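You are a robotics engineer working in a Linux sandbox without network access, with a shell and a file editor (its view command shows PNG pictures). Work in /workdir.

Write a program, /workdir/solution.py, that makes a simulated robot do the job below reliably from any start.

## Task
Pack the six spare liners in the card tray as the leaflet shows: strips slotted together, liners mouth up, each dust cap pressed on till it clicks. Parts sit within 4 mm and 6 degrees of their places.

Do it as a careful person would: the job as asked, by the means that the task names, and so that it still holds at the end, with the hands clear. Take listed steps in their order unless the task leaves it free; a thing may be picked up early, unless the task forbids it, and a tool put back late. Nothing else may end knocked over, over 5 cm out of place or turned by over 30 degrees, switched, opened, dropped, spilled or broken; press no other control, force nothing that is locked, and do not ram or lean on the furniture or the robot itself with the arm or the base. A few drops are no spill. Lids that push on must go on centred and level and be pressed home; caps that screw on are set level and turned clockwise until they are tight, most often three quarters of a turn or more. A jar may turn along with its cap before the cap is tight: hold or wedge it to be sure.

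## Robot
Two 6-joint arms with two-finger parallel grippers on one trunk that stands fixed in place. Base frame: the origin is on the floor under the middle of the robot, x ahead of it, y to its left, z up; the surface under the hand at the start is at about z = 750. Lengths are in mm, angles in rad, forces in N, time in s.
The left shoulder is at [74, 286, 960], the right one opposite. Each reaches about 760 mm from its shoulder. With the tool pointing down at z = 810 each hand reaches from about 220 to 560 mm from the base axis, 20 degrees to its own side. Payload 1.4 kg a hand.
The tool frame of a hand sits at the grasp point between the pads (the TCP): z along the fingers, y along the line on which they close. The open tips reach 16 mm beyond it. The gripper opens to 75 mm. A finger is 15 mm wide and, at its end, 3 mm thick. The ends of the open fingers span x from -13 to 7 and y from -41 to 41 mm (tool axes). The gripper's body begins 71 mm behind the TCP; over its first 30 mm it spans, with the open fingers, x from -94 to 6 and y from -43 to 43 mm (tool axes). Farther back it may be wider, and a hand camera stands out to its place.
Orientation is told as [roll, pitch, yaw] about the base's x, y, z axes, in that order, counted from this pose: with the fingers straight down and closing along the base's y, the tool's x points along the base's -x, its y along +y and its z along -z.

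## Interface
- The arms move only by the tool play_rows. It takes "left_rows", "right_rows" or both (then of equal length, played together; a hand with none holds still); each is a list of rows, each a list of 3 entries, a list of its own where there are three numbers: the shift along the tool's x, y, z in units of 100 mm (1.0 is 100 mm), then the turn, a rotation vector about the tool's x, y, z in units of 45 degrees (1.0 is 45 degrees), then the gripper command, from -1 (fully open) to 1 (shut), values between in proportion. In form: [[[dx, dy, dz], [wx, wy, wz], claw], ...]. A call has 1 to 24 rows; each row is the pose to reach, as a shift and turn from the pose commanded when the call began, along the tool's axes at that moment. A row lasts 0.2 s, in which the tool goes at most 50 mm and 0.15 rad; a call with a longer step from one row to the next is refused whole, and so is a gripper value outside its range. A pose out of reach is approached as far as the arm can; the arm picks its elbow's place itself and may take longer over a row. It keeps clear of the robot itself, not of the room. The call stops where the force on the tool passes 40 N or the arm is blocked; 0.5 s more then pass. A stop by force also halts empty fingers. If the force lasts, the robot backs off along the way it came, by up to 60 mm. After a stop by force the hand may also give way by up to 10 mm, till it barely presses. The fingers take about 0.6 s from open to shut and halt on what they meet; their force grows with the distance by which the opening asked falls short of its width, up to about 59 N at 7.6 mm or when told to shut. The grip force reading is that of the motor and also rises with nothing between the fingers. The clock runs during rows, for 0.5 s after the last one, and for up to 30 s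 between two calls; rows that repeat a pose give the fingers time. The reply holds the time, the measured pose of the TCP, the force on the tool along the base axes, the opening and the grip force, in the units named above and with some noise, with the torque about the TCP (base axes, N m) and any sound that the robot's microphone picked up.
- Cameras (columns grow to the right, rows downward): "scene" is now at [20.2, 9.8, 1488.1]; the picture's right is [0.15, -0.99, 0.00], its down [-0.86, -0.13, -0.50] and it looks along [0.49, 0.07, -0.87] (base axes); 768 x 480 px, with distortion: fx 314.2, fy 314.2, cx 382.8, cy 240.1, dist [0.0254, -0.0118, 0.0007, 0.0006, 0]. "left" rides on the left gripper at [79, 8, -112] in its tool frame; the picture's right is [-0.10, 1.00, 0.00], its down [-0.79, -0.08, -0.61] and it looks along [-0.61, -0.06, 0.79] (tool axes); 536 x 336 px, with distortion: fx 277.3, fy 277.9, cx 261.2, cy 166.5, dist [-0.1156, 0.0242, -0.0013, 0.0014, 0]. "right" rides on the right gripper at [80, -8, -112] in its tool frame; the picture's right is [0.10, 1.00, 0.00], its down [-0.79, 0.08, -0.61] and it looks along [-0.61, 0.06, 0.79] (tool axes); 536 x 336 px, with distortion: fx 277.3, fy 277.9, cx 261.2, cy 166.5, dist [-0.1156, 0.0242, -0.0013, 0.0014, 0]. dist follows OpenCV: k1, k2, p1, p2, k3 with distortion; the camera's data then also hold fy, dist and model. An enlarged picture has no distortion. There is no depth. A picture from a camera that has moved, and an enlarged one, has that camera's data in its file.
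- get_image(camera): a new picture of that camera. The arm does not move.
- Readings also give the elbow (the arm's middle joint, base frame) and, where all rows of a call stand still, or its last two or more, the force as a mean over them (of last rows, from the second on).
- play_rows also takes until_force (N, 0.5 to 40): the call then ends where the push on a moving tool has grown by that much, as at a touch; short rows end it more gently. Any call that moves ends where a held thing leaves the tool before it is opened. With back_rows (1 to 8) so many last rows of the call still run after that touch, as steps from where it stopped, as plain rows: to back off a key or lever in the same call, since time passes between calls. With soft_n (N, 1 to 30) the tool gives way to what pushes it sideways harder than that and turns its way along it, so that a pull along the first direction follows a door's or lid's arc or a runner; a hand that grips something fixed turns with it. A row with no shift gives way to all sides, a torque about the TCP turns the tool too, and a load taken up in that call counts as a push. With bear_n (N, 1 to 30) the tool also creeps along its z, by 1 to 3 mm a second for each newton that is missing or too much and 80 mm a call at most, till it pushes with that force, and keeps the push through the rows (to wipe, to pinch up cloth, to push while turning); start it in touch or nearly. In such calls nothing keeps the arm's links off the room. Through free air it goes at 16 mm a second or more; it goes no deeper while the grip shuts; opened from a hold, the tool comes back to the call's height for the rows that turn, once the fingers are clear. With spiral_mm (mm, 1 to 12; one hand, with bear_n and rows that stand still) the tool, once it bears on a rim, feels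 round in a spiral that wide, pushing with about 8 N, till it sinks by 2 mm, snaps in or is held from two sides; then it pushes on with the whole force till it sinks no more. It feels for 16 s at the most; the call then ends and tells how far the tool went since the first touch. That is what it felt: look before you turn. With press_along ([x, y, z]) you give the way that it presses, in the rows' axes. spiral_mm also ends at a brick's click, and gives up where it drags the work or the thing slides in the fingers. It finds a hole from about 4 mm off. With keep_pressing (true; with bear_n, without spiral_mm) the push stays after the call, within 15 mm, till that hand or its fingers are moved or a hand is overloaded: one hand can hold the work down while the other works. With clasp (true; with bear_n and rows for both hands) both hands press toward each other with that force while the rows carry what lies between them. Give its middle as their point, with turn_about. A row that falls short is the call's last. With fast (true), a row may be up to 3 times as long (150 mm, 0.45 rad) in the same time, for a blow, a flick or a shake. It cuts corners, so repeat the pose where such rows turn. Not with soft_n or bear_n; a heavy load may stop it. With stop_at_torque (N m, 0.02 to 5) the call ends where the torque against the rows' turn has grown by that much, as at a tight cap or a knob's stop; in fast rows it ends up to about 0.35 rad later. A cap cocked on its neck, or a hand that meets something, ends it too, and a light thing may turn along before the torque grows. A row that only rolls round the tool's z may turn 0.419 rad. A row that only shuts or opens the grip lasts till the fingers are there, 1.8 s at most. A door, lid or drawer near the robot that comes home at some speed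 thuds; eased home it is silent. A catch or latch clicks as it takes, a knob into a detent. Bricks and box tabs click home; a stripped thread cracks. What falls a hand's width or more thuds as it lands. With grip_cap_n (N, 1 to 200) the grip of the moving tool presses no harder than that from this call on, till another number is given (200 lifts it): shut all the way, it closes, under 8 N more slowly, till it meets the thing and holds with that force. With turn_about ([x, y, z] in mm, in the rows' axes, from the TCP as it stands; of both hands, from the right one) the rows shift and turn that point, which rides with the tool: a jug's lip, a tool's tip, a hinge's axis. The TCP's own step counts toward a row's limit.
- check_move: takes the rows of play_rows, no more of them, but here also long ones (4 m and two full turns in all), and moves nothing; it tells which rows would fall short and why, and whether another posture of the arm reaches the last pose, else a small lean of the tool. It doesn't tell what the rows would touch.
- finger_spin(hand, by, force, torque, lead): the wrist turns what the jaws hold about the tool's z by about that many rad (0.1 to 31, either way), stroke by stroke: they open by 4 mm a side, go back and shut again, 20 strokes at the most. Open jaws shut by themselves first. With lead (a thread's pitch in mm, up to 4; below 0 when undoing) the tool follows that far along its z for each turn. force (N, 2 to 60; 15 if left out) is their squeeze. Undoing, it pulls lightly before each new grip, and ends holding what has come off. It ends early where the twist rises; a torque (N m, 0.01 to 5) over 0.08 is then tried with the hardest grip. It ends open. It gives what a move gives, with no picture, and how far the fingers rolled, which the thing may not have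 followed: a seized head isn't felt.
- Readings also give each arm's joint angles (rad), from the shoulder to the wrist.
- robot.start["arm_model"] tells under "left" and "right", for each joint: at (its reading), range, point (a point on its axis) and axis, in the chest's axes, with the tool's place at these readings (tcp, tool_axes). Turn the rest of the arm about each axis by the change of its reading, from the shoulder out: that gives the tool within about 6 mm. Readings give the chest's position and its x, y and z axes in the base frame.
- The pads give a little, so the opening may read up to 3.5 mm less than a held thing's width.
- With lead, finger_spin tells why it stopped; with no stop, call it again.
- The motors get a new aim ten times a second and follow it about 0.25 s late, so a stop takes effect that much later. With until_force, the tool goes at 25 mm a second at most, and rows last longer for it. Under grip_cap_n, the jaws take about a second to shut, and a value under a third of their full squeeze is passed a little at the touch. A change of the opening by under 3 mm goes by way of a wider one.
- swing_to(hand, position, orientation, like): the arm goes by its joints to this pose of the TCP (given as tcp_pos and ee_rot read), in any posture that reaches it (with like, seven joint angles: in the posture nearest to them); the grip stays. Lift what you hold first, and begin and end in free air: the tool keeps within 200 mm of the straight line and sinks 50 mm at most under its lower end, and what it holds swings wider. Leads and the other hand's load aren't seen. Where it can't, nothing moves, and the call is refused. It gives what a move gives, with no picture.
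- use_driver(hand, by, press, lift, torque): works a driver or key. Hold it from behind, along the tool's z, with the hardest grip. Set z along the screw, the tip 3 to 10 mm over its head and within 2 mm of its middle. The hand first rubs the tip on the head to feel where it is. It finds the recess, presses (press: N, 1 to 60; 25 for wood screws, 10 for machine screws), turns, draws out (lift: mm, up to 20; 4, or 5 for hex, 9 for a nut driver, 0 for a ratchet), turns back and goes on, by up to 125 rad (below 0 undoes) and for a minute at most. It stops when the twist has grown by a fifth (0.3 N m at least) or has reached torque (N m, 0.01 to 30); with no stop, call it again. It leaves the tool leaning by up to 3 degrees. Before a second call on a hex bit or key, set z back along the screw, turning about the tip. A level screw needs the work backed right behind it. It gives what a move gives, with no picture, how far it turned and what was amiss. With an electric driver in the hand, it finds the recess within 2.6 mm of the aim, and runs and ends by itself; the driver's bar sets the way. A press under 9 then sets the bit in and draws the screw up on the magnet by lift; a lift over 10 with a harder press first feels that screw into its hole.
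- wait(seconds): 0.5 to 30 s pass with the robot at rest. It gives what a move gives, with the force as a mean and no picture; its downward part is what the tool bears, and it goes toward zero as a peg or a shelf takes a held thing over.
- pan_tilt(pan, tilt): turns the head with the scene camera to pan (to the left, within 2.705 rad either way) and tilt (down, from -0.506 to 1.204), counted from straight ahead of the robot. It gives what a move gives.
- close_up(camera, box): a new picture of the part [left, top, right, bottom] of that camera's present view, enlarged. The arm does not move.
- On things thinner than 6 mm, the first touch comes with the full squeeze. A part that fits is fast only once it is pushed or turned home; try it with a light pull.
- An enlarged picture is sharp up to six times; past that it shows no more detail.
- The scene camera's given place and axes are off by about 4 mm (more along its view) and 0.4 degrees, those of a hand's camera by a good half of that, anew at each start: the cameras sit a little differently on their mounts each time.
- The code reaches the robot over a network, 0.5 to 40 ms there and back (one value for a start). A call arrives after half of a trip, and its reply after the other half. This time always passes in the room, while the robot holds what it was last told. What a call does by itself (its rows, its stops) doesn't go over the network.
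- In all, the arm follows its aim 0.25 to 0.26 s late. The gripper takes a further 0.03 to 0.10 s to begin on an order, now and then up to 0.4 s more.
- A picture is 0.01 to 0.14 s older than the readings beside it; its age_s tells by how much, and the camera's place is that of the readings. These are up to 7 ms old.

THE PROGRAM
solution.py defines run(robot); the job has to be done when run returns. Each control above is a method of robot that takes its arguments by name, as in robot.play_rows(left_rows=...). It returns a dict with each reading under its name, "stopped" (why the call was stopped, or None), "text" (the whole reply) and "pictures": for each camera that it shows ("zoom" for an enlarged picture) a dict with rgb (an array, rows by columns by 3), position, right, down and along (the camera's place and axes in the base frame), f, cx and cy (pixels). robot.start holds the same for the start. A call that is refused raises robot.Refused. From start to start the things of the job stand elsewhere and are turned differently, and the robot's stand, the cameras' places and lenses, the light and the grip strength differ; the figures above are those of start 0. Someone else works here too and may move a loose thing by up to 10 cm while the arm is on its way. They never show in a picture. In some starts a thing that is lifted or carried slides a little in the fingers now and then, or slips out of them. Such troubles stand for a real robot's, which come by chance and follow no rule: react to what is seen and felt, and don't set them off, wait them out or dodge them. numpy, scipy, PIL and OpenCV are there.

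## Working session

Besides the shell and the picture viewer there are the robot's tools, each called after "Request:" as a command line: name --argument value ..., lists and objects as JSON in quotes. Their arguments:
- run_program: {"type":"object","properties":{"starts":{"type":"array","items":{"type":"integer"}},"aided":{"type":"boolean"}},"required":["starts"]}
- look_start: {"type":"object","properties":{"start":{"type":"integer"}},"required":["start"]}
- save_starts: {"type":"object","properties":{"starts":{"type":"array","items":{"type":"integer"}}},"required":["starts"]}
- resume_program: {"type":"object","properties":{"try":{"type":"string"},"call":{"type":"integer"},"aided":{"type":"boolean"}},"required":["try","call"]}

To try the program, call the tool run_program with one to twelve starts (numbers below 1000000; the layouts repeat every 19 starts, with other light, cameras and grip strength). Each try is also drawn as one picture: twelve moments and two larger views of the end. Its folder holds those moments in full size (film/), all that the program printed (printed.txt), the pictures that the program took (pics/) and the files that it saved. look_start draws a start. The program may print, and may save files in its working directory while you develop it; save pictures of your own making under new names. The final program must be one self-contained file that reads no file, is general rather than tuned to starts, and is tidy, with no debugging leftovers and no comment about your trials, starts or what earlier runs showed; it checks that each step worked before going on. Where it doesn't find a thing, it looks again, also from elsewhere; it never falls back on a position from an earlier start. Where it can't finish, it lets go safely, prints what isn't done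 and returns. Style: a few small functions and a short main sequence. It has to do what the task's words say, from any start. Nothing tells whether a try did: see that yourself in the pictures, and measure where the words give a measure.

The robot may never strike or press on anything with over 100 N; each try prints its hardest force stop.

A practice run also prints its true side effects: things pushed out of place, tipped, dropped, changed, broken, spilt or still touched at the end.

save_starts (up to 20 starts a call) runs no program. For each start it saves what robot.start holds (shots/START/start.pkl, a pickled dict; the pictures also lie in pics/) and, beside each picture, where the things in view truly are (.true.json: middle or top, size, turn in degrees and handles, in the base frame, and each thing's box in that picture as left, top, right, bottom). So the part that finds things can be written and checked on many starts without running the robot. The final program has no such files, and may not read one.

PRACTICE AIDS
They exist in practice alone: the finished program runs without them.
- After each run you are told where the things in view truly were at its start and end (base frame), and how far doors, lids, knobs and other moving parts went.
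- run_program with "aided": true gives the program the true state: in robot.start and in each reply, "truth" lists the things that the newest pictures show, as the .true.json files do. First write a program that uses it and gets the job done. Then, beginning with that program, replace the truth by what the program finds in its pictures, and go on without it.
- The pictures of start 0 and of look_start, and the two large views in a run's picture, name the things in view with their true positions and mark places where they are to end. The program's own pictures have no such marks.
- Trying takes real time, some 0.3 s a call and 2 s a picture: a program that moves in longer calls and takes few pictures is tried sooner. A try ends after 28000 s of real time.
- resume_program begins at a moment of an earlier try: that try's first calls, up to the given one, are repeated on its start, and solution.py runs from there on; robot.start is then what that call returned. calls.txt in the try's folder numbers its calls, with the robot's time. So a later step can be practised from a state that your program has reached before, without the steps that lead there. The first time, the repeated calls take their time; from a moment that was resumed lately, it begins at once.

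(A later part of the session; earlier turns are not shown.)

Request:
run_program --starts '[3,14]' --aided true

```text
start 3: the program ran to its end; ended at 376 s after 218 calls; force stops 0; side effects: none; picture: runs/019_start3/film.png
truly, at the start (base frame, mm): brown card tray middle [446.0, 33.0, 777.0], turned -89.0 degrees; long card strip middle [560.0, -220.0, 789.0], turned -90.0 degrees; short card strip middle [470.0, -220.0, 789.0], turned -90.0 degrees; short card strip middle [515.0, -220.0, 789.0], turned -90.0 degrees; spare glass liner middle [290.0, 510.0, 812.0], turned 161.0 degrees; spare glass liner middle [291.0, 37.0, 812.0], turned 177.0 degrees; spare glass liner middle [302.0, 342.0, 812.0], turned -174.0 degrees; spare glass liner middle [318.0, 224.0, 812.0], turned -145.0 degrees; spare glass liner middle [698.0, 388.0, 812.0], turned -136.0 degrees; spare glass liner middle [586.0, 70.0, 812.0], turned -116.0 degrees; yellow dust cap middle [267.0, -46.0, 758.0], turned -11.0 degrees; yellow dust cap middle [447.0, -374.0, 758.0], turned 19.0 degrees; yellow dust cap middle [333.0, -240.0, 758.0], turned -100.0 degrees; yellow dust cap middle [594.0, -74.0, 758.0], turned -48.0 degrees; yellow dust cap middle [307.0, -124.0, 758.0], turned 64.0 degrees; yellow dust cap middle [316.0, -307.0, 758.0], turned -159.0 degrees
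truly, at the end (base frame, mm): brown card tray middle [441.0, 5.0, 777.0], turned -90.0 degrees; long card strip middle [441.0, 5.0, 787.0], turned -90.0 degrees; short card strip middle [441.0, -28.0, 787.0], turned 180.0 degrees; short card strip middle [441.0, 37.0, 787.0], turned 180.0 degrees; spare glass liner middle [290.0, 510.0, 812.0], turned 161.0 degrees; spare glass liner middle [291.0, 37.0, 812.0], turned 177.0 degrees; spare glass liner middle [302.0, 342.0, 812.0], turned -174.0 degrees; spare glass liner middle [318.0, 224.0, 812.0], turned -145.0 degrees; spare glass liner middle [698.0, 388.0, 812.0], turned -136.0 degrees; spare glass liner middle [586.0, 70.0, 812.0], turned -116.0 degrees; yellow dust cap middle [267.0, -46.0, 758.0], turned -11.0 degrees; yellow dust cap middle [447.0, -374.0, 758.0], turned 19.0 degrees; yellow dust cap middle [333.0, -240.0, 758.0], turned -100.0 degrees; yellow dust cap middle [594.0, -74.0, 758.0], turned -48.0 degrees; yellow dust cap middle [307.0, -124.0, 758.0], turned 64.0 degrees; yellow dust cap middle [316.0, -307.0, 758.0], turned -159.0 degrees

start 14: the program crashed; ended at 444 s after 226 calls; force stops 0; side effects: lt short is still touched; picture: runs/019_start14/film.png
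truly, at the start (base frame, mm): brown card tray middle [453.0, 74.0, 777.0], turned -174.0 degrees; long card strip middle [610.0, -120.0, 789.0], turned -90.0 degrees; short card strip middle [520.0, -120.0, 789.0], turned -90.0 degrees; short card strip middle [565.0, -120.0, 789.0], turned -90.0 degrees; spare glass liner middle [439.0, 212.0, 812.0], turned 9.0 degrees; spare glass liner middle [354.0, 314.0, 812.0], turned -36.0 degrees; spare glass liner middle [383.0, 441.0, 812.0], turned -91.0 degrees; spare glass liner middle [531.0, 219.0, 812.0], turned 121.0 degrees; spare glass liner middle [632.0, 543.0, 813.0], turned -137.0 degrees; yellow dust cap middle [613.0, 134.0, 758.0], turned -63.0 degrees; yellow dust cap middle [328.0, -90.0, 758.0], turned 137.0 degrees; yellow dust cap middle [545.0, -236.0, 758.0], turned 116.0 degrees; yellow dust cap middle [739.0, -128.0, 758.0], turned 147.0 degrees; yellow dust cap middle [370.0, -176.0, 758.0], turned 120.0 degrees; yellow dust cap middle [449.0, -225.0, 758.0], turned 125.0 degrees; small red jug middle [381.0, -789.0, 842.0], turned -70.0 degrees
truly, at the end (base frame, mm): brown card tray middle [452.0, 76.0, 777.0], turned -173.0 degrees; long card strip middle [448.0, 76.0, 812.0], turned -173.0 degrees; short card strip middle [422.0, 73.0, 836.0], turned -84.0 degrees; short card strip middle [483.0, 81.0, 881.0], turned -83.0 degrees; spare glass liner middle [714.0, 427.0, 812.0], turned 64.0 degrees; spare glass liner middle [439.0, 212.0, 812.0], turned 9.0 degrees; spare glass liner middle [354.0, 314.0, 812.0], turned -36.0 degrees; spare glass liner middle [383.0, 441.0, 812.0], turned -91.0 degrees; spare glass liner middle [531.0, 219.0, 812.0], turned 121.0 degrees; spare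 glass liner middle [632.0, 543.0, 813.0], turned -137.0 degrees; yellow dust cap middle [613.0, 134.0, 758.0], turned -63.0 degrees; yellow dust cap middle [328.0, -90.0, 758.0], turned 137.0 degrees; yellow dust cap middle [545.0, -236.0, 758.0], turned 116.0 degrees; yellow dust cap middle [739.0, -128.0, 758.0], turned 147.0 degrees; yellow dust cap middle [370.0, -176.0, 758.0], turned 120.0 degrees; yellow dust cap middle [449.0, -225.0, 758.0], turned 125.0 degrees
Traceback (most recent call last):
  File "solution.py", line 13, in run
    inspect_strip(cell,arm,place); note('est',carry(arm.load.pose,Z*33)); truth(cell,kind.split()[0],'tray')
    ~~~~~~~~~~~~~^^^^^^^^^^^^^^^^
  File "/workdir/prog.py", line 1008, in inspect_strip
    tray_near = cell.see_tray(arm, view)
  File "/workdir/prog.py", line 947, in see_tray
    raise Trouble("the tray is not where it was")
prog.Trouble: the tray is not where it was
```

```bash
cd /workdir && for s in 3 14; do grep -v -E '_cal|[0-9]_tray\]' runs/019_start$s/log.txt; done
```

```text
STATE s0 71.9
PLAN long strip 0.42 [0.0 0.0 59.0] [-0.4 0.0 -0.9]
  [008_see] [0.6 -2.3 -0.8 -0.5 -0.1 0.0] 0.83 115
gripped 1.90 [-1.2 -0.0 -1.1 -0.0 0.0 -0.0] 0.00 57.20
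lifted 1.90 [-1.0 -0.7 -6.1] [0.9 -0.6 -0.9]
  [010_far_tray] [0.1 1.7 0.6 1.0 0.2 -0.0] 0.94 220
  [011_far_strip] [-1.7 -0.4 -0.1 1.2 0.2 -0.1] 0.98 190
found [-2.3 0.5 -1.0 -0.3 0.0 -0.1]
  [012_near_strip] [-2.3 0.4 -0.9 -0.0 0.0 -0.1] 0.96 68
est [447.6 36.7 883.0]
  [013_truth] [([447 36 883] -89 1)] [([446 33 777] -89 0)]
ends [0, 0] 0.58 [-3.6 -3.4] [30.8 29.3]
ends [0, 0] 0.89 [-0.3 -0.8] [5.5 13.5]
ends [1, 0] 0.65 [0.3 -0.5] [-5.1 3.5]
ends [1, 1] 0.13 [-0.5 0.4] [-17.4 -8.5]
RESULT True
down [-0.1 -0.9 21.1 -0.4 0.5 -0.1] [-2.8 -2.8 0.1]
down [-0.4 0.6 0.5 0.0 0.1 -0.1] [1.3 0.6 4.3]
  [020_truth] [([445 28 787] -89 0)] [([445 28 777] -89 0)]
  [022_far_tray] [0.3 1.2 0.6 1.0 0.2 -0.1] 0.97 223
  [023_far_strip] [0.4 -0.9 -0.2 1.2 0.1 -0.1] 0.98 189
found [-0.1 0.3 0.8 -0.2 0.0 -0.0]
  [024_near_strip] [-0.1 0.0 0.8 -0.0 0.0 0.0] 0.92 65
est [443.8 29.3 880.6]
  [025_truth] [([443 29 879] -89 1)] [([444 28 777] -89 0)]
ends [0, 0] 0.48 [-3.4 -3.4] [30.8 30.0]
ends [0, 0] -0.39 [1.2 0.4] [10.8 18.0]
ends [1, 0] 3.51 [3.0 4.4] [0.8 9.3]
ends [2, 0] 3.71 [2.8 2.9] [0.2 8.0]
ends [3, 0] 3.73 [2.2 5.1] [0.1 7.3]
ends [4, 0] 5.33 [1.1 5.3] [-0.1 5.1]
RESULT False
  [032_truth] [([445 22 840] -89 2)] [([448 26 777] -87 0)]
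  [034_far_tray] [0.6 1.6 0.6 1.0 0.0 -0.1] 0.97 226
  [035_far_strip] [1.0 -0.7 0.1 1.3 -0.0 -0.1] 0.99 190
found [0.4 0.2 -0.1 -0.1 -0.0 0.0]
  [036_near_strip] [0.4 0.0 -0.0 0.1 -0.0 0.0] 0.94 67
est [448.2 27.2 883.1]
  [037_truth] [([447 27 883] -88 1)] [([448 26 777] -87 0)]
ends [0, 0] 0.38 [-0.6 -0.4] [36.2 35.9]
ends [0, 0] 1.35 [-1.7 -2.9] [5.3 12.3]
ends [1, 0] 0.84 [-0.4 -1.5] [-5.2 2.9]
ends [1, 1] 0.20 [-0.5 0.4] [-19.1 -10.6]
RESULT True
down [0.8 -1.1 20.5 -0.2 0.1 0.0] [-2.0 -1.4 -0.1]
down [1.0 -0.6 1.1 -0.1 0.2 -0.2] [2.3 0.9 5.3]
  [044_truth] [([445 17 787] -87 0)] [([446 18 777] -87 0)]
STATE s1 198.2
PLAN short strip 0.76 [30.0 0.0 59.0] [-0.3 0.0 -0.9]
  [045_see] [0.4 -3.0 -0.2 -0.5 -0.0 -0.0] 0.83 129
gripped 1.90 [-1.0 -0.0 -0.6 0.0 0.0 -0.0] -0.00 56.50
lifted 1.90 [-0.8 0.0 -5.5] [-0.1 0.6 -0.6]
  [047_far_tray] [-0.1 1.1 -0.1 0.6 -0.1 -0.1] 0.99 247
  [048_far_strip] [-2.7 -0.2 1.5 0.9 0.8 -0.1] 0.90 138
found [-2.7 0.3 1.6 0.1 0.4 0.0]
  [049_near_strip] [-2.6 -2.3 1.7 -0.1 0.4 -0.0] 0.51 35
est [446.5 -9.4 885.8]
  [050_truth] [([448 -10 885] -117 1) ([515 -220 789] -90 0)] [([446 18 777] -87 0)]
ends [0, 0] 2.29 [-1.0 -1.5] [31.9 32.2]
ends [0, 0] -0.31 [0.0 1.0] [4.7 13.9]
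ends [1, 0] -0.48 [-2.5 -1.8] [-7.7 2.3]
RESULT False
  [054_truth] [([446 -17 834] -178 4) ([515 -220 789] -90 0)] [([446 17 777] -88 0)]
  [056_far_tray] [-1.2 -0.1 -0.1 0.5 -0.0 0.1] 0.96 237
  [057_far_strip] [-1.0 0.7 -1.1 1.2 0.2 0.1] 0.81 128
found [-0.2 2.8 -0.5 0.3 0.0 0.0]
  [058_near_strip] [0.2 2.8 0.8 0.2 -0.2 0.2] 0.83 57
est [450.2 -18.4 885.2]
  [059_truth] [([449 -16 883] -117 1) ([515 -220 789] -90 0)] [([446 16 777] -88 0)]
ends [0, 0] -0.42 [-1.1 -0.7] [31.7 33.2]
ends [0, 0] 1.12 [1.3 2.0] [4.9 14.7]
ends [1, 0] 0.58 [0.5 0.7] [-5.0 5.4]
ends [1, 1] 0.03 [-0.1 0.0] [-16.7 -5.7]
RESULT True
down [-1.2 1.7 19.8 0.4 0.5 -0.2] [-3.9 -1.7 -0.7]
down [-0.0 0.0 2.2 -0.1 0.0 0.2] [1.3 1.3 7.6]
  [066_truth] [([447 -20 787] -178 0) ([515 -220 789] -90 0)] [([446 13 777] -88 0)]
STATE s2 275.9
PLAN short strip 0.87 [-30.0 0.0 59.0] [-0.5 0.0 -0.9]
  [067_see] [1.9 -2.2 -1.0 -0.5 -0.1 -0.1] 0.79 85
gripped 1.90 [1.3 -0.0 1.8 0.0 0.0 0.0] -0.00 57.20
lifted 1.90 [-0.3 0.3 -3.3] [0.3 0.1 -1.3]
  [069_far_tray] [-1.3 1.4 0.2 0.9 -0.0 0.2] 0.97 202
  [070_far_strip] [-4.7 -0.2 -1.8 0.8 1.4 0.2] 0.84 125
found [-4.4 1.2 -1.8 -0.1 0.5 -0.0]
  [071_near_strip] [-3.8 0.5 -0.6 0.1 0.4 -0.1] 0.94 62
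est [448.8 47.8 883.2]
  [072_truth] [([447 -20 787] -178 0) ([448 49 883] -127 2)] [([446 13 777] -88 0)]
ends [0, 0] 0.77 [-1.2 -0.1] [33.5 33.4]
ends [0, 0] 1.10 [1.8 1.5] [4.0 13.5]
ends [1, 0] -0.07 [0.6 0.9] [-4.2 6.4]
ends [1, 1] -0.58 [0.4 1.3] [-13.0 -2.0]
ends [1, 2] -0.99 [0.8 -0.1] [-17.6 -6.9]
RESULT True
down [-2.1 0.8 21.0 0.3 0.9 -0.2] [-3.0 -1.5 -1.0]
down [-0.9 0.4 1.3 0.0 0.4 -0.1] [-0.5 -0.1 4.3]
  [080_truth] [([446 -24 787] -179 0) ([446 42 788] -179 1)] [([446 9 777] -89 0)]
  [082_far_tray] [-2.4 -0.3 0.2 0.8 0.1 0.5] 0.95 216
  [083_far_strip] [-0.9 -2.9 -1.6 1.0 0.6 0.4] 0.79 121
found [-0.3 0.4 -0.6 0.0 -0.2 -0.0]
  [084_near_strip] [-0.2 -0.0 -0.4 0.0 -0.2 -0.0] 0.95 63
est [446.2 39.5 880.7]
  [085_truth] [([445 -25 787] -179 0) ([443 42 880] -119 1)] [([445 8 777] -89 0)]
ends [0, 0] -1.24 [-0.8 0.6] [33.4 33.1]
ends [0, 0] 1.38 [1.0 0.9] [4.1 13.1]
ends [1, 0] -0.26 [0.8 2.2] [-4.8 5.7]
ends [1, 1] -1.08 [0.4 0.7] [-15.8 -4.2]
RESULT True
down [-0.9 1.6 20.5 0.4 0.5 -0.1] [-4.7 -5.3 -2.1]
down [0.1 0.9 0.6 0.2 0.2 -0.1] [2.0 1.9 6.0]
  [092_truth] [([441 -28 787] 180 0) ([441 38 787] 180 0)] [([441 5 777] -90 0)]
STATE s0 65.4
PLAN long strip 2.43 [0.0 0.0 61.8] [-0.6 0.0 -0.8]
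  [008_see] [0.7 1.9 -0.2 0.7 0.0 -0.2] 0.92 135
gripped 5.40 [0.8 -0.0 -1.4 0.0 0.0 -0.0] 0.14 2.50
lifted 2.70 [-8.5 -4.9 -12.8] [8.6 -0.1 -0.6]
lifted 2.70 [-8.2 -2.7 -7.4] [-2.2 -0.4 -1.1]
  [010_far_tray] [0.7 0.2 0.4 0.1 0.6 0.0] 0.85 226
  [011_far_strip] [-10.3 0.2 -3.3 0.2 11.5 -0.2] 0.84 162
found [-11.3 1.3 -1.0 -0.2 11.2 -0.3]
  [012_near_strip] [-11.1 1.0 -0.4 0.1 11.2 -0.2] 0.88 66
est [457.0 79.5 885.7]
  [013_truth] [([456 79 882] -124 13)] [([453 74 777] -174 0)]
ends [0, 0] -1.07 [-3.0 -2.1] [31.5 30.7]
ends [0, 0] 2.94 [2.7 2.8] [1.3 8.1]
ends [1, 0] 3.04 [3.6 1.8] [1.1 8.6]
ends [2, 0] 3.20 [3.8 0.2] [0.9 7.2]
ends [3, 0] 3.52 [4.7 4.1] [0.7 7.3]
ends [4, 0] 3.98 [6.1 4.0] [0.3 6.3]
RESULT False
  [020_truth] [([447 65 839] -173 3)] [([453 74 777] -173 0)]
  [022_far_tray] [2.8 -1.4 0.4 -0.0 0.7 0.2] 0.87 244
  [023_far_strip] [0.7 -2.4 -3.8 0.1 -0.8 0.1] 0.82 178
found [0.7 1.4 -1.0 -0.3 -0.7 -0.0]
  [024_near_strip] [1.1 0.0 0.0 -0.1 -0.9 -0.2] 0.93 71
est [452.5 71.8 881.2]
  [025_truth] [([450 73 878] -114 0)] [([453 74 777] -173 0)]
ends [0, 0] -2.89 [0.3 -0.2] [31.4 30.0]
ends [0, 0] 3.50 [2.0 2.5] [1.2 8.0]
ends [1, 0] 3.53 [2.3 3.4] [0.9 8.8]
ends [2, 0] 3.76 [4.8 1.2] [0.7 8.2]
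ends [3, 0] 3.82 [5.4 3.5] [0.2 7.5]
ends [4, 0] 4.17 [6.6 2.1] [-0.3 8.2]
RESULT False
  [032_truth] [([447 67 839] -172 2)] [([452 72 777] -173 0)]
  [034_far_tray] [2.0 -0.5 0.4 0.1 0.7 0.0] 0.87 241
  [035_far_strip] [1.2 -2.0 -3.1 0.3 -1.4 0.2] 0.83 180
found [0.8 0.7 -0.8 -0.2 -1.2 0.1]
  [036_near_strip] [1.0 -0.0 -0.2 -0.0 -1.4 -0.0] 0.95 74
est [451.5 68.5 878.2]
  [037_truth] [([450 69 876] -113 1)] [([452 72 777] -173 0)]
ends [0, 0] -3.97 [-1.4 -1.5] [31.4 31.9]
ends [0, 0] 4.36 [1.9 2.0] [1.2 7.3]
ends [1, 0] 4.85 [1.1 1.1] [0.6 7.4]
ends [2, 0] 4.60 [2.5 -1.1] [0.3 7.1]
ends [3, 0] 4.28 [2.9 2.3] [-0.0 6.9]
ends [4, 0] 3.83 [3.5 -0.2] [-0.4 7.3]
RESULT False
  [044_truth] [([447 68 840] -172 2)] [([452 72 777] -172 0)]
STATE s1 248.5
PLAN short strip 0.77 [30.0 0.0 59.0] [-0.3 0.0 -0.9]
  [045_see] [0.8 0.1 -0.1 0.2 -0.0 0.2] 0.77 121
gripped 1.80 [-0.4 0.0 -1.8 -0.0 -0.0 -0.0] -0.00 56.70
lifted 1.80 [0.4 0.2 -5.3] [-0.2 -0.1 -1.5]
  [047_far_tray] [-0.8 3.1 0.6 0.1 0.6 -0.2] 0.85 192
  [048_far_strip] [1.5 1.1 -0.8 0.2 -0.5 -0.4] 0.98 130
found [-0.4 1.1 0.4 -0.3 0.2 -0.2]
  [049_near_strip] [-0.4 1.2 0.8 0.2 0.2 -0.1] 0.92 66
est [422.1 65.9 886.8]
  [050_truth] [([423 64 884] -83 1) ([565 -120 789] -90 0)] [([452 72 777] -172 0)]
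ends [0, 0] 0.01 [2.2 2.6] [33.9 32.6]
ends [0, 0] -1.26 [-1.6 -2.0] [14.6 24.2]
ends [0, 0] -1.37 [-1.0 -1.3] [13.8 24.9]
ends [1, 0] -1.38 [-0.8 0.1] [12.9 25.2]
ends [2, 0] -1.23 [-0.4 0.2] [12.9 25.4]
ends [3, 0] -1.18 [-0.2 0.3] [12.6 25.3]
ends [4, 0] -1.27 [0.3 0.8] [12.6 25.2]
RESULT False
  [058_truth] [([424 67 853] -83 5) ([565 -120 789] -90 0)] [([453 73 777] -172 0)]
  [060_far_tray] [-0.2 2.9 0.8 0.1 0.7 -0.2] 0.87 179
  [061_far_strip] [2.3 -0.3 -3.3 -0.0 -0.9 -0.2] 0.88 142
found [0.3 -0.2 -0.7 -0.5 -0.5 0.0]
  [062_near_strip] [0.3 -0.0 -0.6 0.0 -0.4 0.1] 0.96 69
est [417.5 69.5 871.0]
  [063_truth] [([418 68 867] -92 2) ([565 -120 789] -90 0)] [([453 73 777] -172 0)]
ends [0, 0] -3.55 [2.7 3.0] [37.1 36.6]
ends [0, 0] 0.28 [-0.4 -0.7] [12.6 23.0]
ends [1, 0] -0.24 [2.3 1.4] [11.5 22.9]
ends [2, 0] -0.61 [2.7 1.4] [11.2 23.2]
ends [3, 0] -0.50 [2.6 1.8] [11.1 23.1]
ends [4, 0] -0.55 [1.6 2.3] [10.9 23.3]
RESULT False
  [070_truth] [([424 68 853] -82 6) ([565 -120 789] -90 0)] [([453 75 777] -173 0)]
  [072_far_tray] [-1.2 3.2 0.6 0.2 0.6 -0.2] 0.90 202
  [073_far_strip] [1.9 0.2 -1.4 -0.0 -0.5 -0.3] 0.91 121
found [-0.0 -0.0 -0.1 -0.6 0.2 -0.1]
  [074_near_strip] [-0.0 -0.0 -0.0 0.1 0.2 -0.0] 0.86 63
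est [420.0 73.7 882.6]
  [075_truth] [([422 72 880] -83 0) ([565 -120 789] -90 0)] [([453 75 777] -173 0)]
ends [0, 0] 0.61 [-1.9 -1.9] [30.4 29.0]
ends [0, 0] -0.88 [-1.8 -2.3] [13.8 22.7]
ends [1, 0] -0.71 [0.2 0.4] [12.6 22.8]
ends [2, 0] -0.81 [2.7 2.6] [11.9 22.3]
ends [3, 0] -0.77 [4.9 4.4] [11.3 21.9]
ends [4, 0] 0.68 [6.0 7.2] [4.9 15.0]
RESULT False
  [082_truth] [([427 72 842] -83 4) ([565 -120 789] -90 0)] [([452 76 777] -173 0)]
STATE s2 420.6
PLAN short strip 1.34 [30.0 0.0 59.0] [-0.7 0.0 -0.7]
  [083_see] [-0.5 2.1 0.8 0.6 0.1 -0.2] 0.83 127
gripped 1.80 [-2.3 -0.0 -1.0 0.0 -0.0 -0.0] -0.00 56.80
lifted 1.80 [0.0 -0.8 -6.8] [-4.1 0.0 -1.1]
```

```bash
cd /workdir && ls && wc -l src/*.py harness.py dev.py solution.py
```

```text
__pycache__
build.py
dev.py
exp_strip.py
fit0.py
harness.py
kin.py
layouts.py
mont.py
pics
prog.py
runs
shots
solution.py
src
start0
t.py
v
vis.py
  129 src/a_geometry.py
  159 src/b_things.py
  188 src/c_vision.py
   55 src/d_survey.py
  193 src/e_arm.py
  151 src/f_plan.py
  107 src/g_cell.py
   70 src/h_strips.py
   61 harness.py
   20 dev.py
   22 solution.py
 1155 total
```

```bash
cd /workdir && cat src/a_geometry.py src/b_things.py
```

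```text
"""Packs six glass liners in the card tray: strips first, then the liners, then the dust caps.

Lengths are in mm and angles in rad. A pose is a 4 x 4 matrix in the base frame; most functions
take whole arrays of poses. Every part's frame lies at the middle of its underside, z up.
"""
import itertools

import cv2
import numpy as np
from scipy.spatial.transform import Rotation

DEG = np.pi / 180
X, Y, Z = np.eye(3)
BENCH = 750.0


class Trouble(Exception):
    """A step did not work out; the message says what was seen or felt."""


# ---------------------------------------------------------------- poses

def shift(*offset):
    """The pose shifted by a vector, or by x, y and z."""
    offset = np.asarray(offset[0] if len(offset) == 1 else np.stack(np.broadcast_arrays(*offset), -1), float)
    out = np.tile(np.eye(4), offset.shape[:-1] + (1, 1))
    out[..., :3, 3] = offset
    return out


def turn(axis, angle=1.0):
    """The pose turned by the rotation vector axis * angle."""
    vector = np.asarray(axis, float) * np.asarray(angle, float)[..., None]
    out = shift(vector * 0)
    out[..., :3, :3] = Rotation.from_rotvec(vector.reshape(-1, 3)).as_matrix().reshape(vector.shape + (3,))
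    return out


def nudge(step):
    """The pose of six numbers: a shift and a rotation vector."""
    step = np.asarray(step, float)
    return shift(step[..., :3]) @ turn(step[..., 3:])


def as_step(pose):
    vector = Rotation.from_matrix(pose[..., :3, :3].reshape(-1, 3, 3)).as_rotvec()
    return np.concatenate([origin(pose), vector.reshape(origin(pose).shape)], -1)


def between(start, end, share):
    """The poses on the straight way from one pose to another."""
    return start @ nudge(as_step(inverse(start) @ end) * np.asarray(share)[..., None])


def inverse(pose):
    return np.linalg.inv(pose)


def origin(pose):
    return pose[..., :3, 3]


def carry(pose, points):
    """Points given in the pose's frame, in the frame around it."""
    moved = np.asarray(points, float) @ np.swapaxes(pose[..., :3, :3], -1, -2)
    return moved + (origin(pose) if np.ndim(points) == 1 or pose.ndim == 2 else origin(pose)[..., None, :])


def length(vectors):
    return np.linalg.norm(vectors, axis=-1)


def unit(vectors):
    return vectors / (length(vectors)[..., None] + 1e-12)


def heading(vector):
    return np.arctan2(vector[..., 1], vector[..., 0])


def tilt(pose):
    return np.arccos(np.clip(pose[..., 2, 2], -1, 1))


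def levelled(pose, height):
    """The pose standing level at a height, with the same place and heading."""
    return shift(pose[0, 3], pose[1, 3], height) @ turn(Z, heading(pose[:3, 0]))


def grid(*ranges):
    """One flat array for each range, together holding all their combinations."""
    return [a.ravel() for a in np.meshgrid(*ranges, indexing="ij")]


# ---------------------------------------------------------------- kinematics

# Joints are counted from the pose with the upper arm upright and the hand straight ahead, alike for both arms.
JOINT_AXES = np.array([Z, Y, Y, Y, Z, X])
LINKS = np.array([[0, 0, 0], [20, 0, 0], [0, 0, 264], [245, 0, 60], [74, 0, 0], [0, 0, 0.0]])
WRIST_TO_TOOL = shift(166.3, 0, -44) @ turn(Y, 90 * DEG)
JOINT_LOW = np.array([-2.5, -1.53, -1.2, -1.53, -1.3, -2.05])
JOINT_HIGH = np.array([2.5, 2.05, 1.48, 1.53, 1.3, 2.05])
DOWN = turn(Y, np.pi)


def joint_frames(base, joints):
    """The frames of the six joints, followed by that of the tool."""
    frames = [shift(base)]
    for i in range(6):
        frames.append(frames[-1] @ shift(LINKS[i]) @ turn(JOINT_AXES[i], joints[..., i]))
    return frames[1:] + [frames[-1] @ WRIST_TO_TOOL]


def solve_joints(base, tool):
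    """The elbow-up joint angles of tool poses; NaN where the arm is too short."""
    hand = tool @ inverse(WRIST_TO_TOOL)
    pan = heading(origin(hand) - base)
    hand = turn(Z, -pan) @ shift(-base) @ hand
    pitch = np.arctan2(-hand[..., 2, 0], hand[..., 0, 0])
    swing = np.arcsin(np.clip(hand[..., 1, 0], -1, 1))
    roll = np.arctan2(-hand[..., 1, 2], hand[..., 1, 1])
    out = hand[..., 0, 3] - LINKS[1, 0] - LINKS[4, 0] * np.cos(pitch)
    up = hand[..., 2, 3] + LINKS[4, 0] * np.sin(pitch)
    upper, fore = length(LINKS[2:4])
    with np.errstate(invalid="ignore"):
        bend = np.arccos((out ** 2 + up ** 2 - upper ** 2 - fore ** 2) / (2 * upper * fore))
    shoulder = np.arctan2(out, up) - np.arctan2(fore * np.sin(bend), upper + fore * np.cos(bend))
    elbow = bend - np.arctan2(LINKS[3, 0], LINKS[3, 2])
    return np.stack([pan, shoulder, elbow, pitch - shoulder - elbow, swing, roll], -1)


# ---------------------------------------------------------------- the things and their shapes

LINER_HEIGHT, LINER_RADIUS, LIP_RADIUS = 125.0, 28.5, 16.5
CAP_HEIGHT, CAP_RADIUS = 15.0, 20.0
STRIP_HEIGHT, TRAY_HEIGHT, CARD, CELL = 66.0, 54.0, 3.0, 65.0
PLATE, RING_PITCH = 6.0, 82.0
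STRIP_LENGTH = {"long strip": 200.0, "short strip": 135.0}

# Round things as (height, radius) pairs, the others as boxes of (low corner, high corner).
PROFILES = {
    "liner": np.array([(0, 15), (0.6, 18), (2, 21), (3.7, 23.4), (6, 25.5), (9.5, 27.4), (15, 28.5), (78, 28.5),
                       (84, 27.9), (90, 26.5), (98, 23.5), (108, 19), (116, 16), (120, 15.7), (125, 16.5)]),
    "cap": np.array([(0, 20), (15, 19.3)]),
}
BOXES = {
    "tray": [((-104, -71.5, 0), (-96, 71.5, 54)), ((96, -71.5, 0), (104, 71.5, 54)),
             ((-104, -71.5, 0), (104, -63.5, 54)), ((-104, 63.5, 0), (104, 71.5, 54))],
    "long strip": [((-100, -1.5, 0), (100, 1.5, 66))],
    "short strip": [((-67.5, -1.5, 0), (67.5, 1.5, 66))],
    "holder": [((-62, -79, 0), (62, 79, 6)), ((-45, -53, 0), (45, 53, 24))],
    "rack": [((-128, -85, 0), (128, 85, 6)), ((-116, -75, 0), (116, 75, 32))],
    "leaflet": [((-210, 0, 0), (210, 40, 300))],
    "clutter": [((-600, -300, 0), (600, 0, 260))],
    "trunk": [((-200, -130, 0), (110, 130, 900))],
}


class Thing:
    def __init__(self, kind, pose):
        self.kind, self.pose = kind, pose

    def distance(self, points):
        """How far points are from its surface; below zero inside."""
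        local = carry(inverse(self.pose), points)
        if self.kind in PROFILES:
            heights, radii = PROFILES[self.kind].T
            sideways = np.hypot(local[..., 0], local[..., 1]) - np.interp(local[..., 2], heights, radii)
            gaps = [np.stack([sideways, np.abs(local[..., 2] - heights[-1] / 2) - heights[-1] / 2], -1)]
        else:
            gaps = [np.maximum(low - local, local - high) for low, high in np.array(BOXES[self.kind])]
        return np.min([length(np.maximum(gap, 0)) + np.minimum(gap.max(-1), 0) for gap in gaps], 0)

    def spheres(self):
        """Its rough shape as spheres (x, y, z, radius)."""
        if self.kind in STRIP_LENGTH:
            x, z = grid(np.linspace(-0.5, 0.5, 9) * STRIP_LENGTH[self.kind], [2, STRIP_HEIGHT])
            shape = np.c_[x, 0 * x, z, 0 * x + 2]
        elif self.kind == "liner":
            shape = np.array([(0, 0, 26, 28.5), (0, 0, 53, 28.5), (0, 0, 80, 28.5), (0, 0, 112, 18)])
        else:
            shape = np.array([(x, y, 7.5, 9) for x, y in ((11, 0), (-11, 0), (0, 11), (0, -11))])
        return np.c_[carry(self.pose, shape[:, :3]), shape[:, 3]]

    def corners(self, margin):
        """The corners of a box around it."""
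        if self.kind in PROFILES:
            height, radius = PROFILES[self.kind].max(0)
            low, high = np.array([(-radius, -radius, 0), (radius, radius, height)])
        else:
            low, high = np.min(BOXES[self.kind], (0, 1)), np.max(BOXES[self.kind], (0, 1))
        return carry(self.pose, np.stack(grid(*zip(low - margin, high + margin)), -1))

    def hides(self, eye, points, margin):
        """Which points it covers as seen from the eye, when grown by the margin."""
        eye, points = carry(inverse(self.pose), eye), carry(inverse(self.pose), points)
        rays = eye - points + 1e-9
        if self.kind in PROFILES:
            heights, radii = PROFILES[self.kind].T
            levels = np.linspace(0, heights[-1], 26)[:, None]
            share = (levels - points[:, 2]) / rays[:, 2]
            off_axis = length(points[:, :2] + share[..., None] * rays[:, :2])
            return ((share > 0) & (share < 1) & (off_axis < np.interp(levels, heights, radii) + margin)).any(0)
        corners = np.array(BOXES[self.kind]) + [[-margin], [margin]]
        share = (corners[:, :, None] - points) / rays
        return (np.maximum(share.min(1).max(-1), 0) < np.minimum(share.max(1).min(-1), 1)).any(0)


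# An outline is a row for each sample of an edge: its point, its direction, and the way to
# its brighter side (zero where either side may be the brighter).

def straight(start, end, bright=(0, 0, 0), step=4.0, trim=2.5):
    start, end = np.asarray(start, float), np.asarray(end, float)
    size, along = length(end - start), unit(end - start)
    points = start + np.linspace(trim, size - trim, max(2, int(size / step)))[:, None] * along
    return np.hstack([points, np.tile(np.r_[along, bright], (len(points), 1))])


def circle(radius, height, bright_outside, count=48, centre=(0, 0, 0)):
    out = carry(turn(Z, np.arange(count) * 2 * np.pi / count), X)
    return np.hstack([out * radius + Z * height + centre, np.cross(Z, out), out * bright_outside])


def moved_outline(pose, edges):
    return np.hstack([carry(pose, edges[:, :3]), edges[:, 3:6] @ pose[:3, :3].T, edges[:, 6:] @ pose[:3, :3].T])


def tray_outline(eye):
    edges, top = [], Z * TRAY_HEIGHT
    for out, along, inner, half, grooves in ((X, Y, 96, 63.5, [0]), (Y, X, 63.5, 96, [-CELL / 2, CELL / 2])):
        for side in (out, -out):
            wall, face = side * inner, side * (inner + 8)
            if eye @ side < inner + 8:
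                rim = face - side * 0.3 + Z * (TRAY_HEIGHT - 0.3)
                edges.append(straight(rim - along * (half + 6), rim + along * (half + 6), -side))
            else:
                edges.append(straight(face - along * (half + 6) + Z / 2, face + along * (half + 6) + Z / 2, Z))
            stops = [-half, *grooves, half]
            inside_seen = eye @ side < inner - 10
            for a, b in zip(stops, stops[1:]):
                edges.append(straight(wall + along * a + top, wall + along * b + top, side * inside_seen, trim=4))
            for at, way in itertools.product(grooves if inside_seen else [], (along, -along)):
                foot = wall + along * at + way * 1.9
                edges.append(straight(foot + Z * 6, foot + top, way))
    return np.vstack(edges)


def strip_outline(kind, eye):
    half, top = STRIP_LENGTH[kind] / 2, Z * STRIP_HEIGHT
    near = Y * np.sign(eye[1]) * CARD / 2
    spans = [(-half, -37), (-28, 28), (37, half)] if kind == "long strip" else [(-half, half)]
    edges = [straight(X * a + face + top, X * b + face + top, -face, 3.0, 4) for a, b in spans for face in (near, -near)]
    for end in (X * half, -X * half):
        for face in (near, -near) if eye @ unit(end) > half else (near,):
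            edges.append(straight(end + face, end + face + top, step=3.0, trim=4))
    if abs(eye[1]) > CARD:
        edges.append(straight(near - X * half, near + X * half, step=3.0, trim=4))
    return np.vstack(edges)


HOLDER_SLOTS = [("short strip", shift(0, -45, PLATE)), ("short strip", shift(0, 0, PLATE)),
                ("long strip", shift(0, 45, PLATE))]
RINGS = np.array([(x * RING_PITCH, y * RING_PITCH / 2, 0) for x in (-1, 0, 1) for y in (-1, 1)])


def holder_outline(eye):
    """The three strips as they stand in their holder."""
    edges = np.vstack([moved_outline(at, strip_outline(kind, eye - origin(at))) for kind, at in HOLDER_SLOTS])
    return edges[~np.any([Thing(kind, at).hides(eye, edges[:, :3], -0.3) for kind, at in HOLDER_SLOTS], 0)]


def rack_outline(eye):
    return np.vstack([circle(radius, 32, 0, 24, centre) for centre in RINGS for radius in (31, 34)])


def cap_outline(eye):
    foot, inner = circle(CAP_RADIUS, 0.4, -1), circle(14.7, CAP_HEIGHT, 1)
    facing = foot[:, :2] @ unit(eye[:2])
    return np.vstack([circle(19.2, CAP_HEIGHT - 0.2, -1), foot[facing > 6], inner[facing < -6]])


def lip_outline(eye):
    return circle(LIP_RADIUS, LINER_HEIGHT - 1, 0, 72)


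OUTLINES = {"tray": tray_outline, "holder": holder_outline, "rack": rack_outline, "cap": cap_outline,
            "liner": lip_outline, "long strip": lambda eye: strip_outline("long strip", eye),
            "short strip": lambda eye: strip_outline("short strip", eye)}
```

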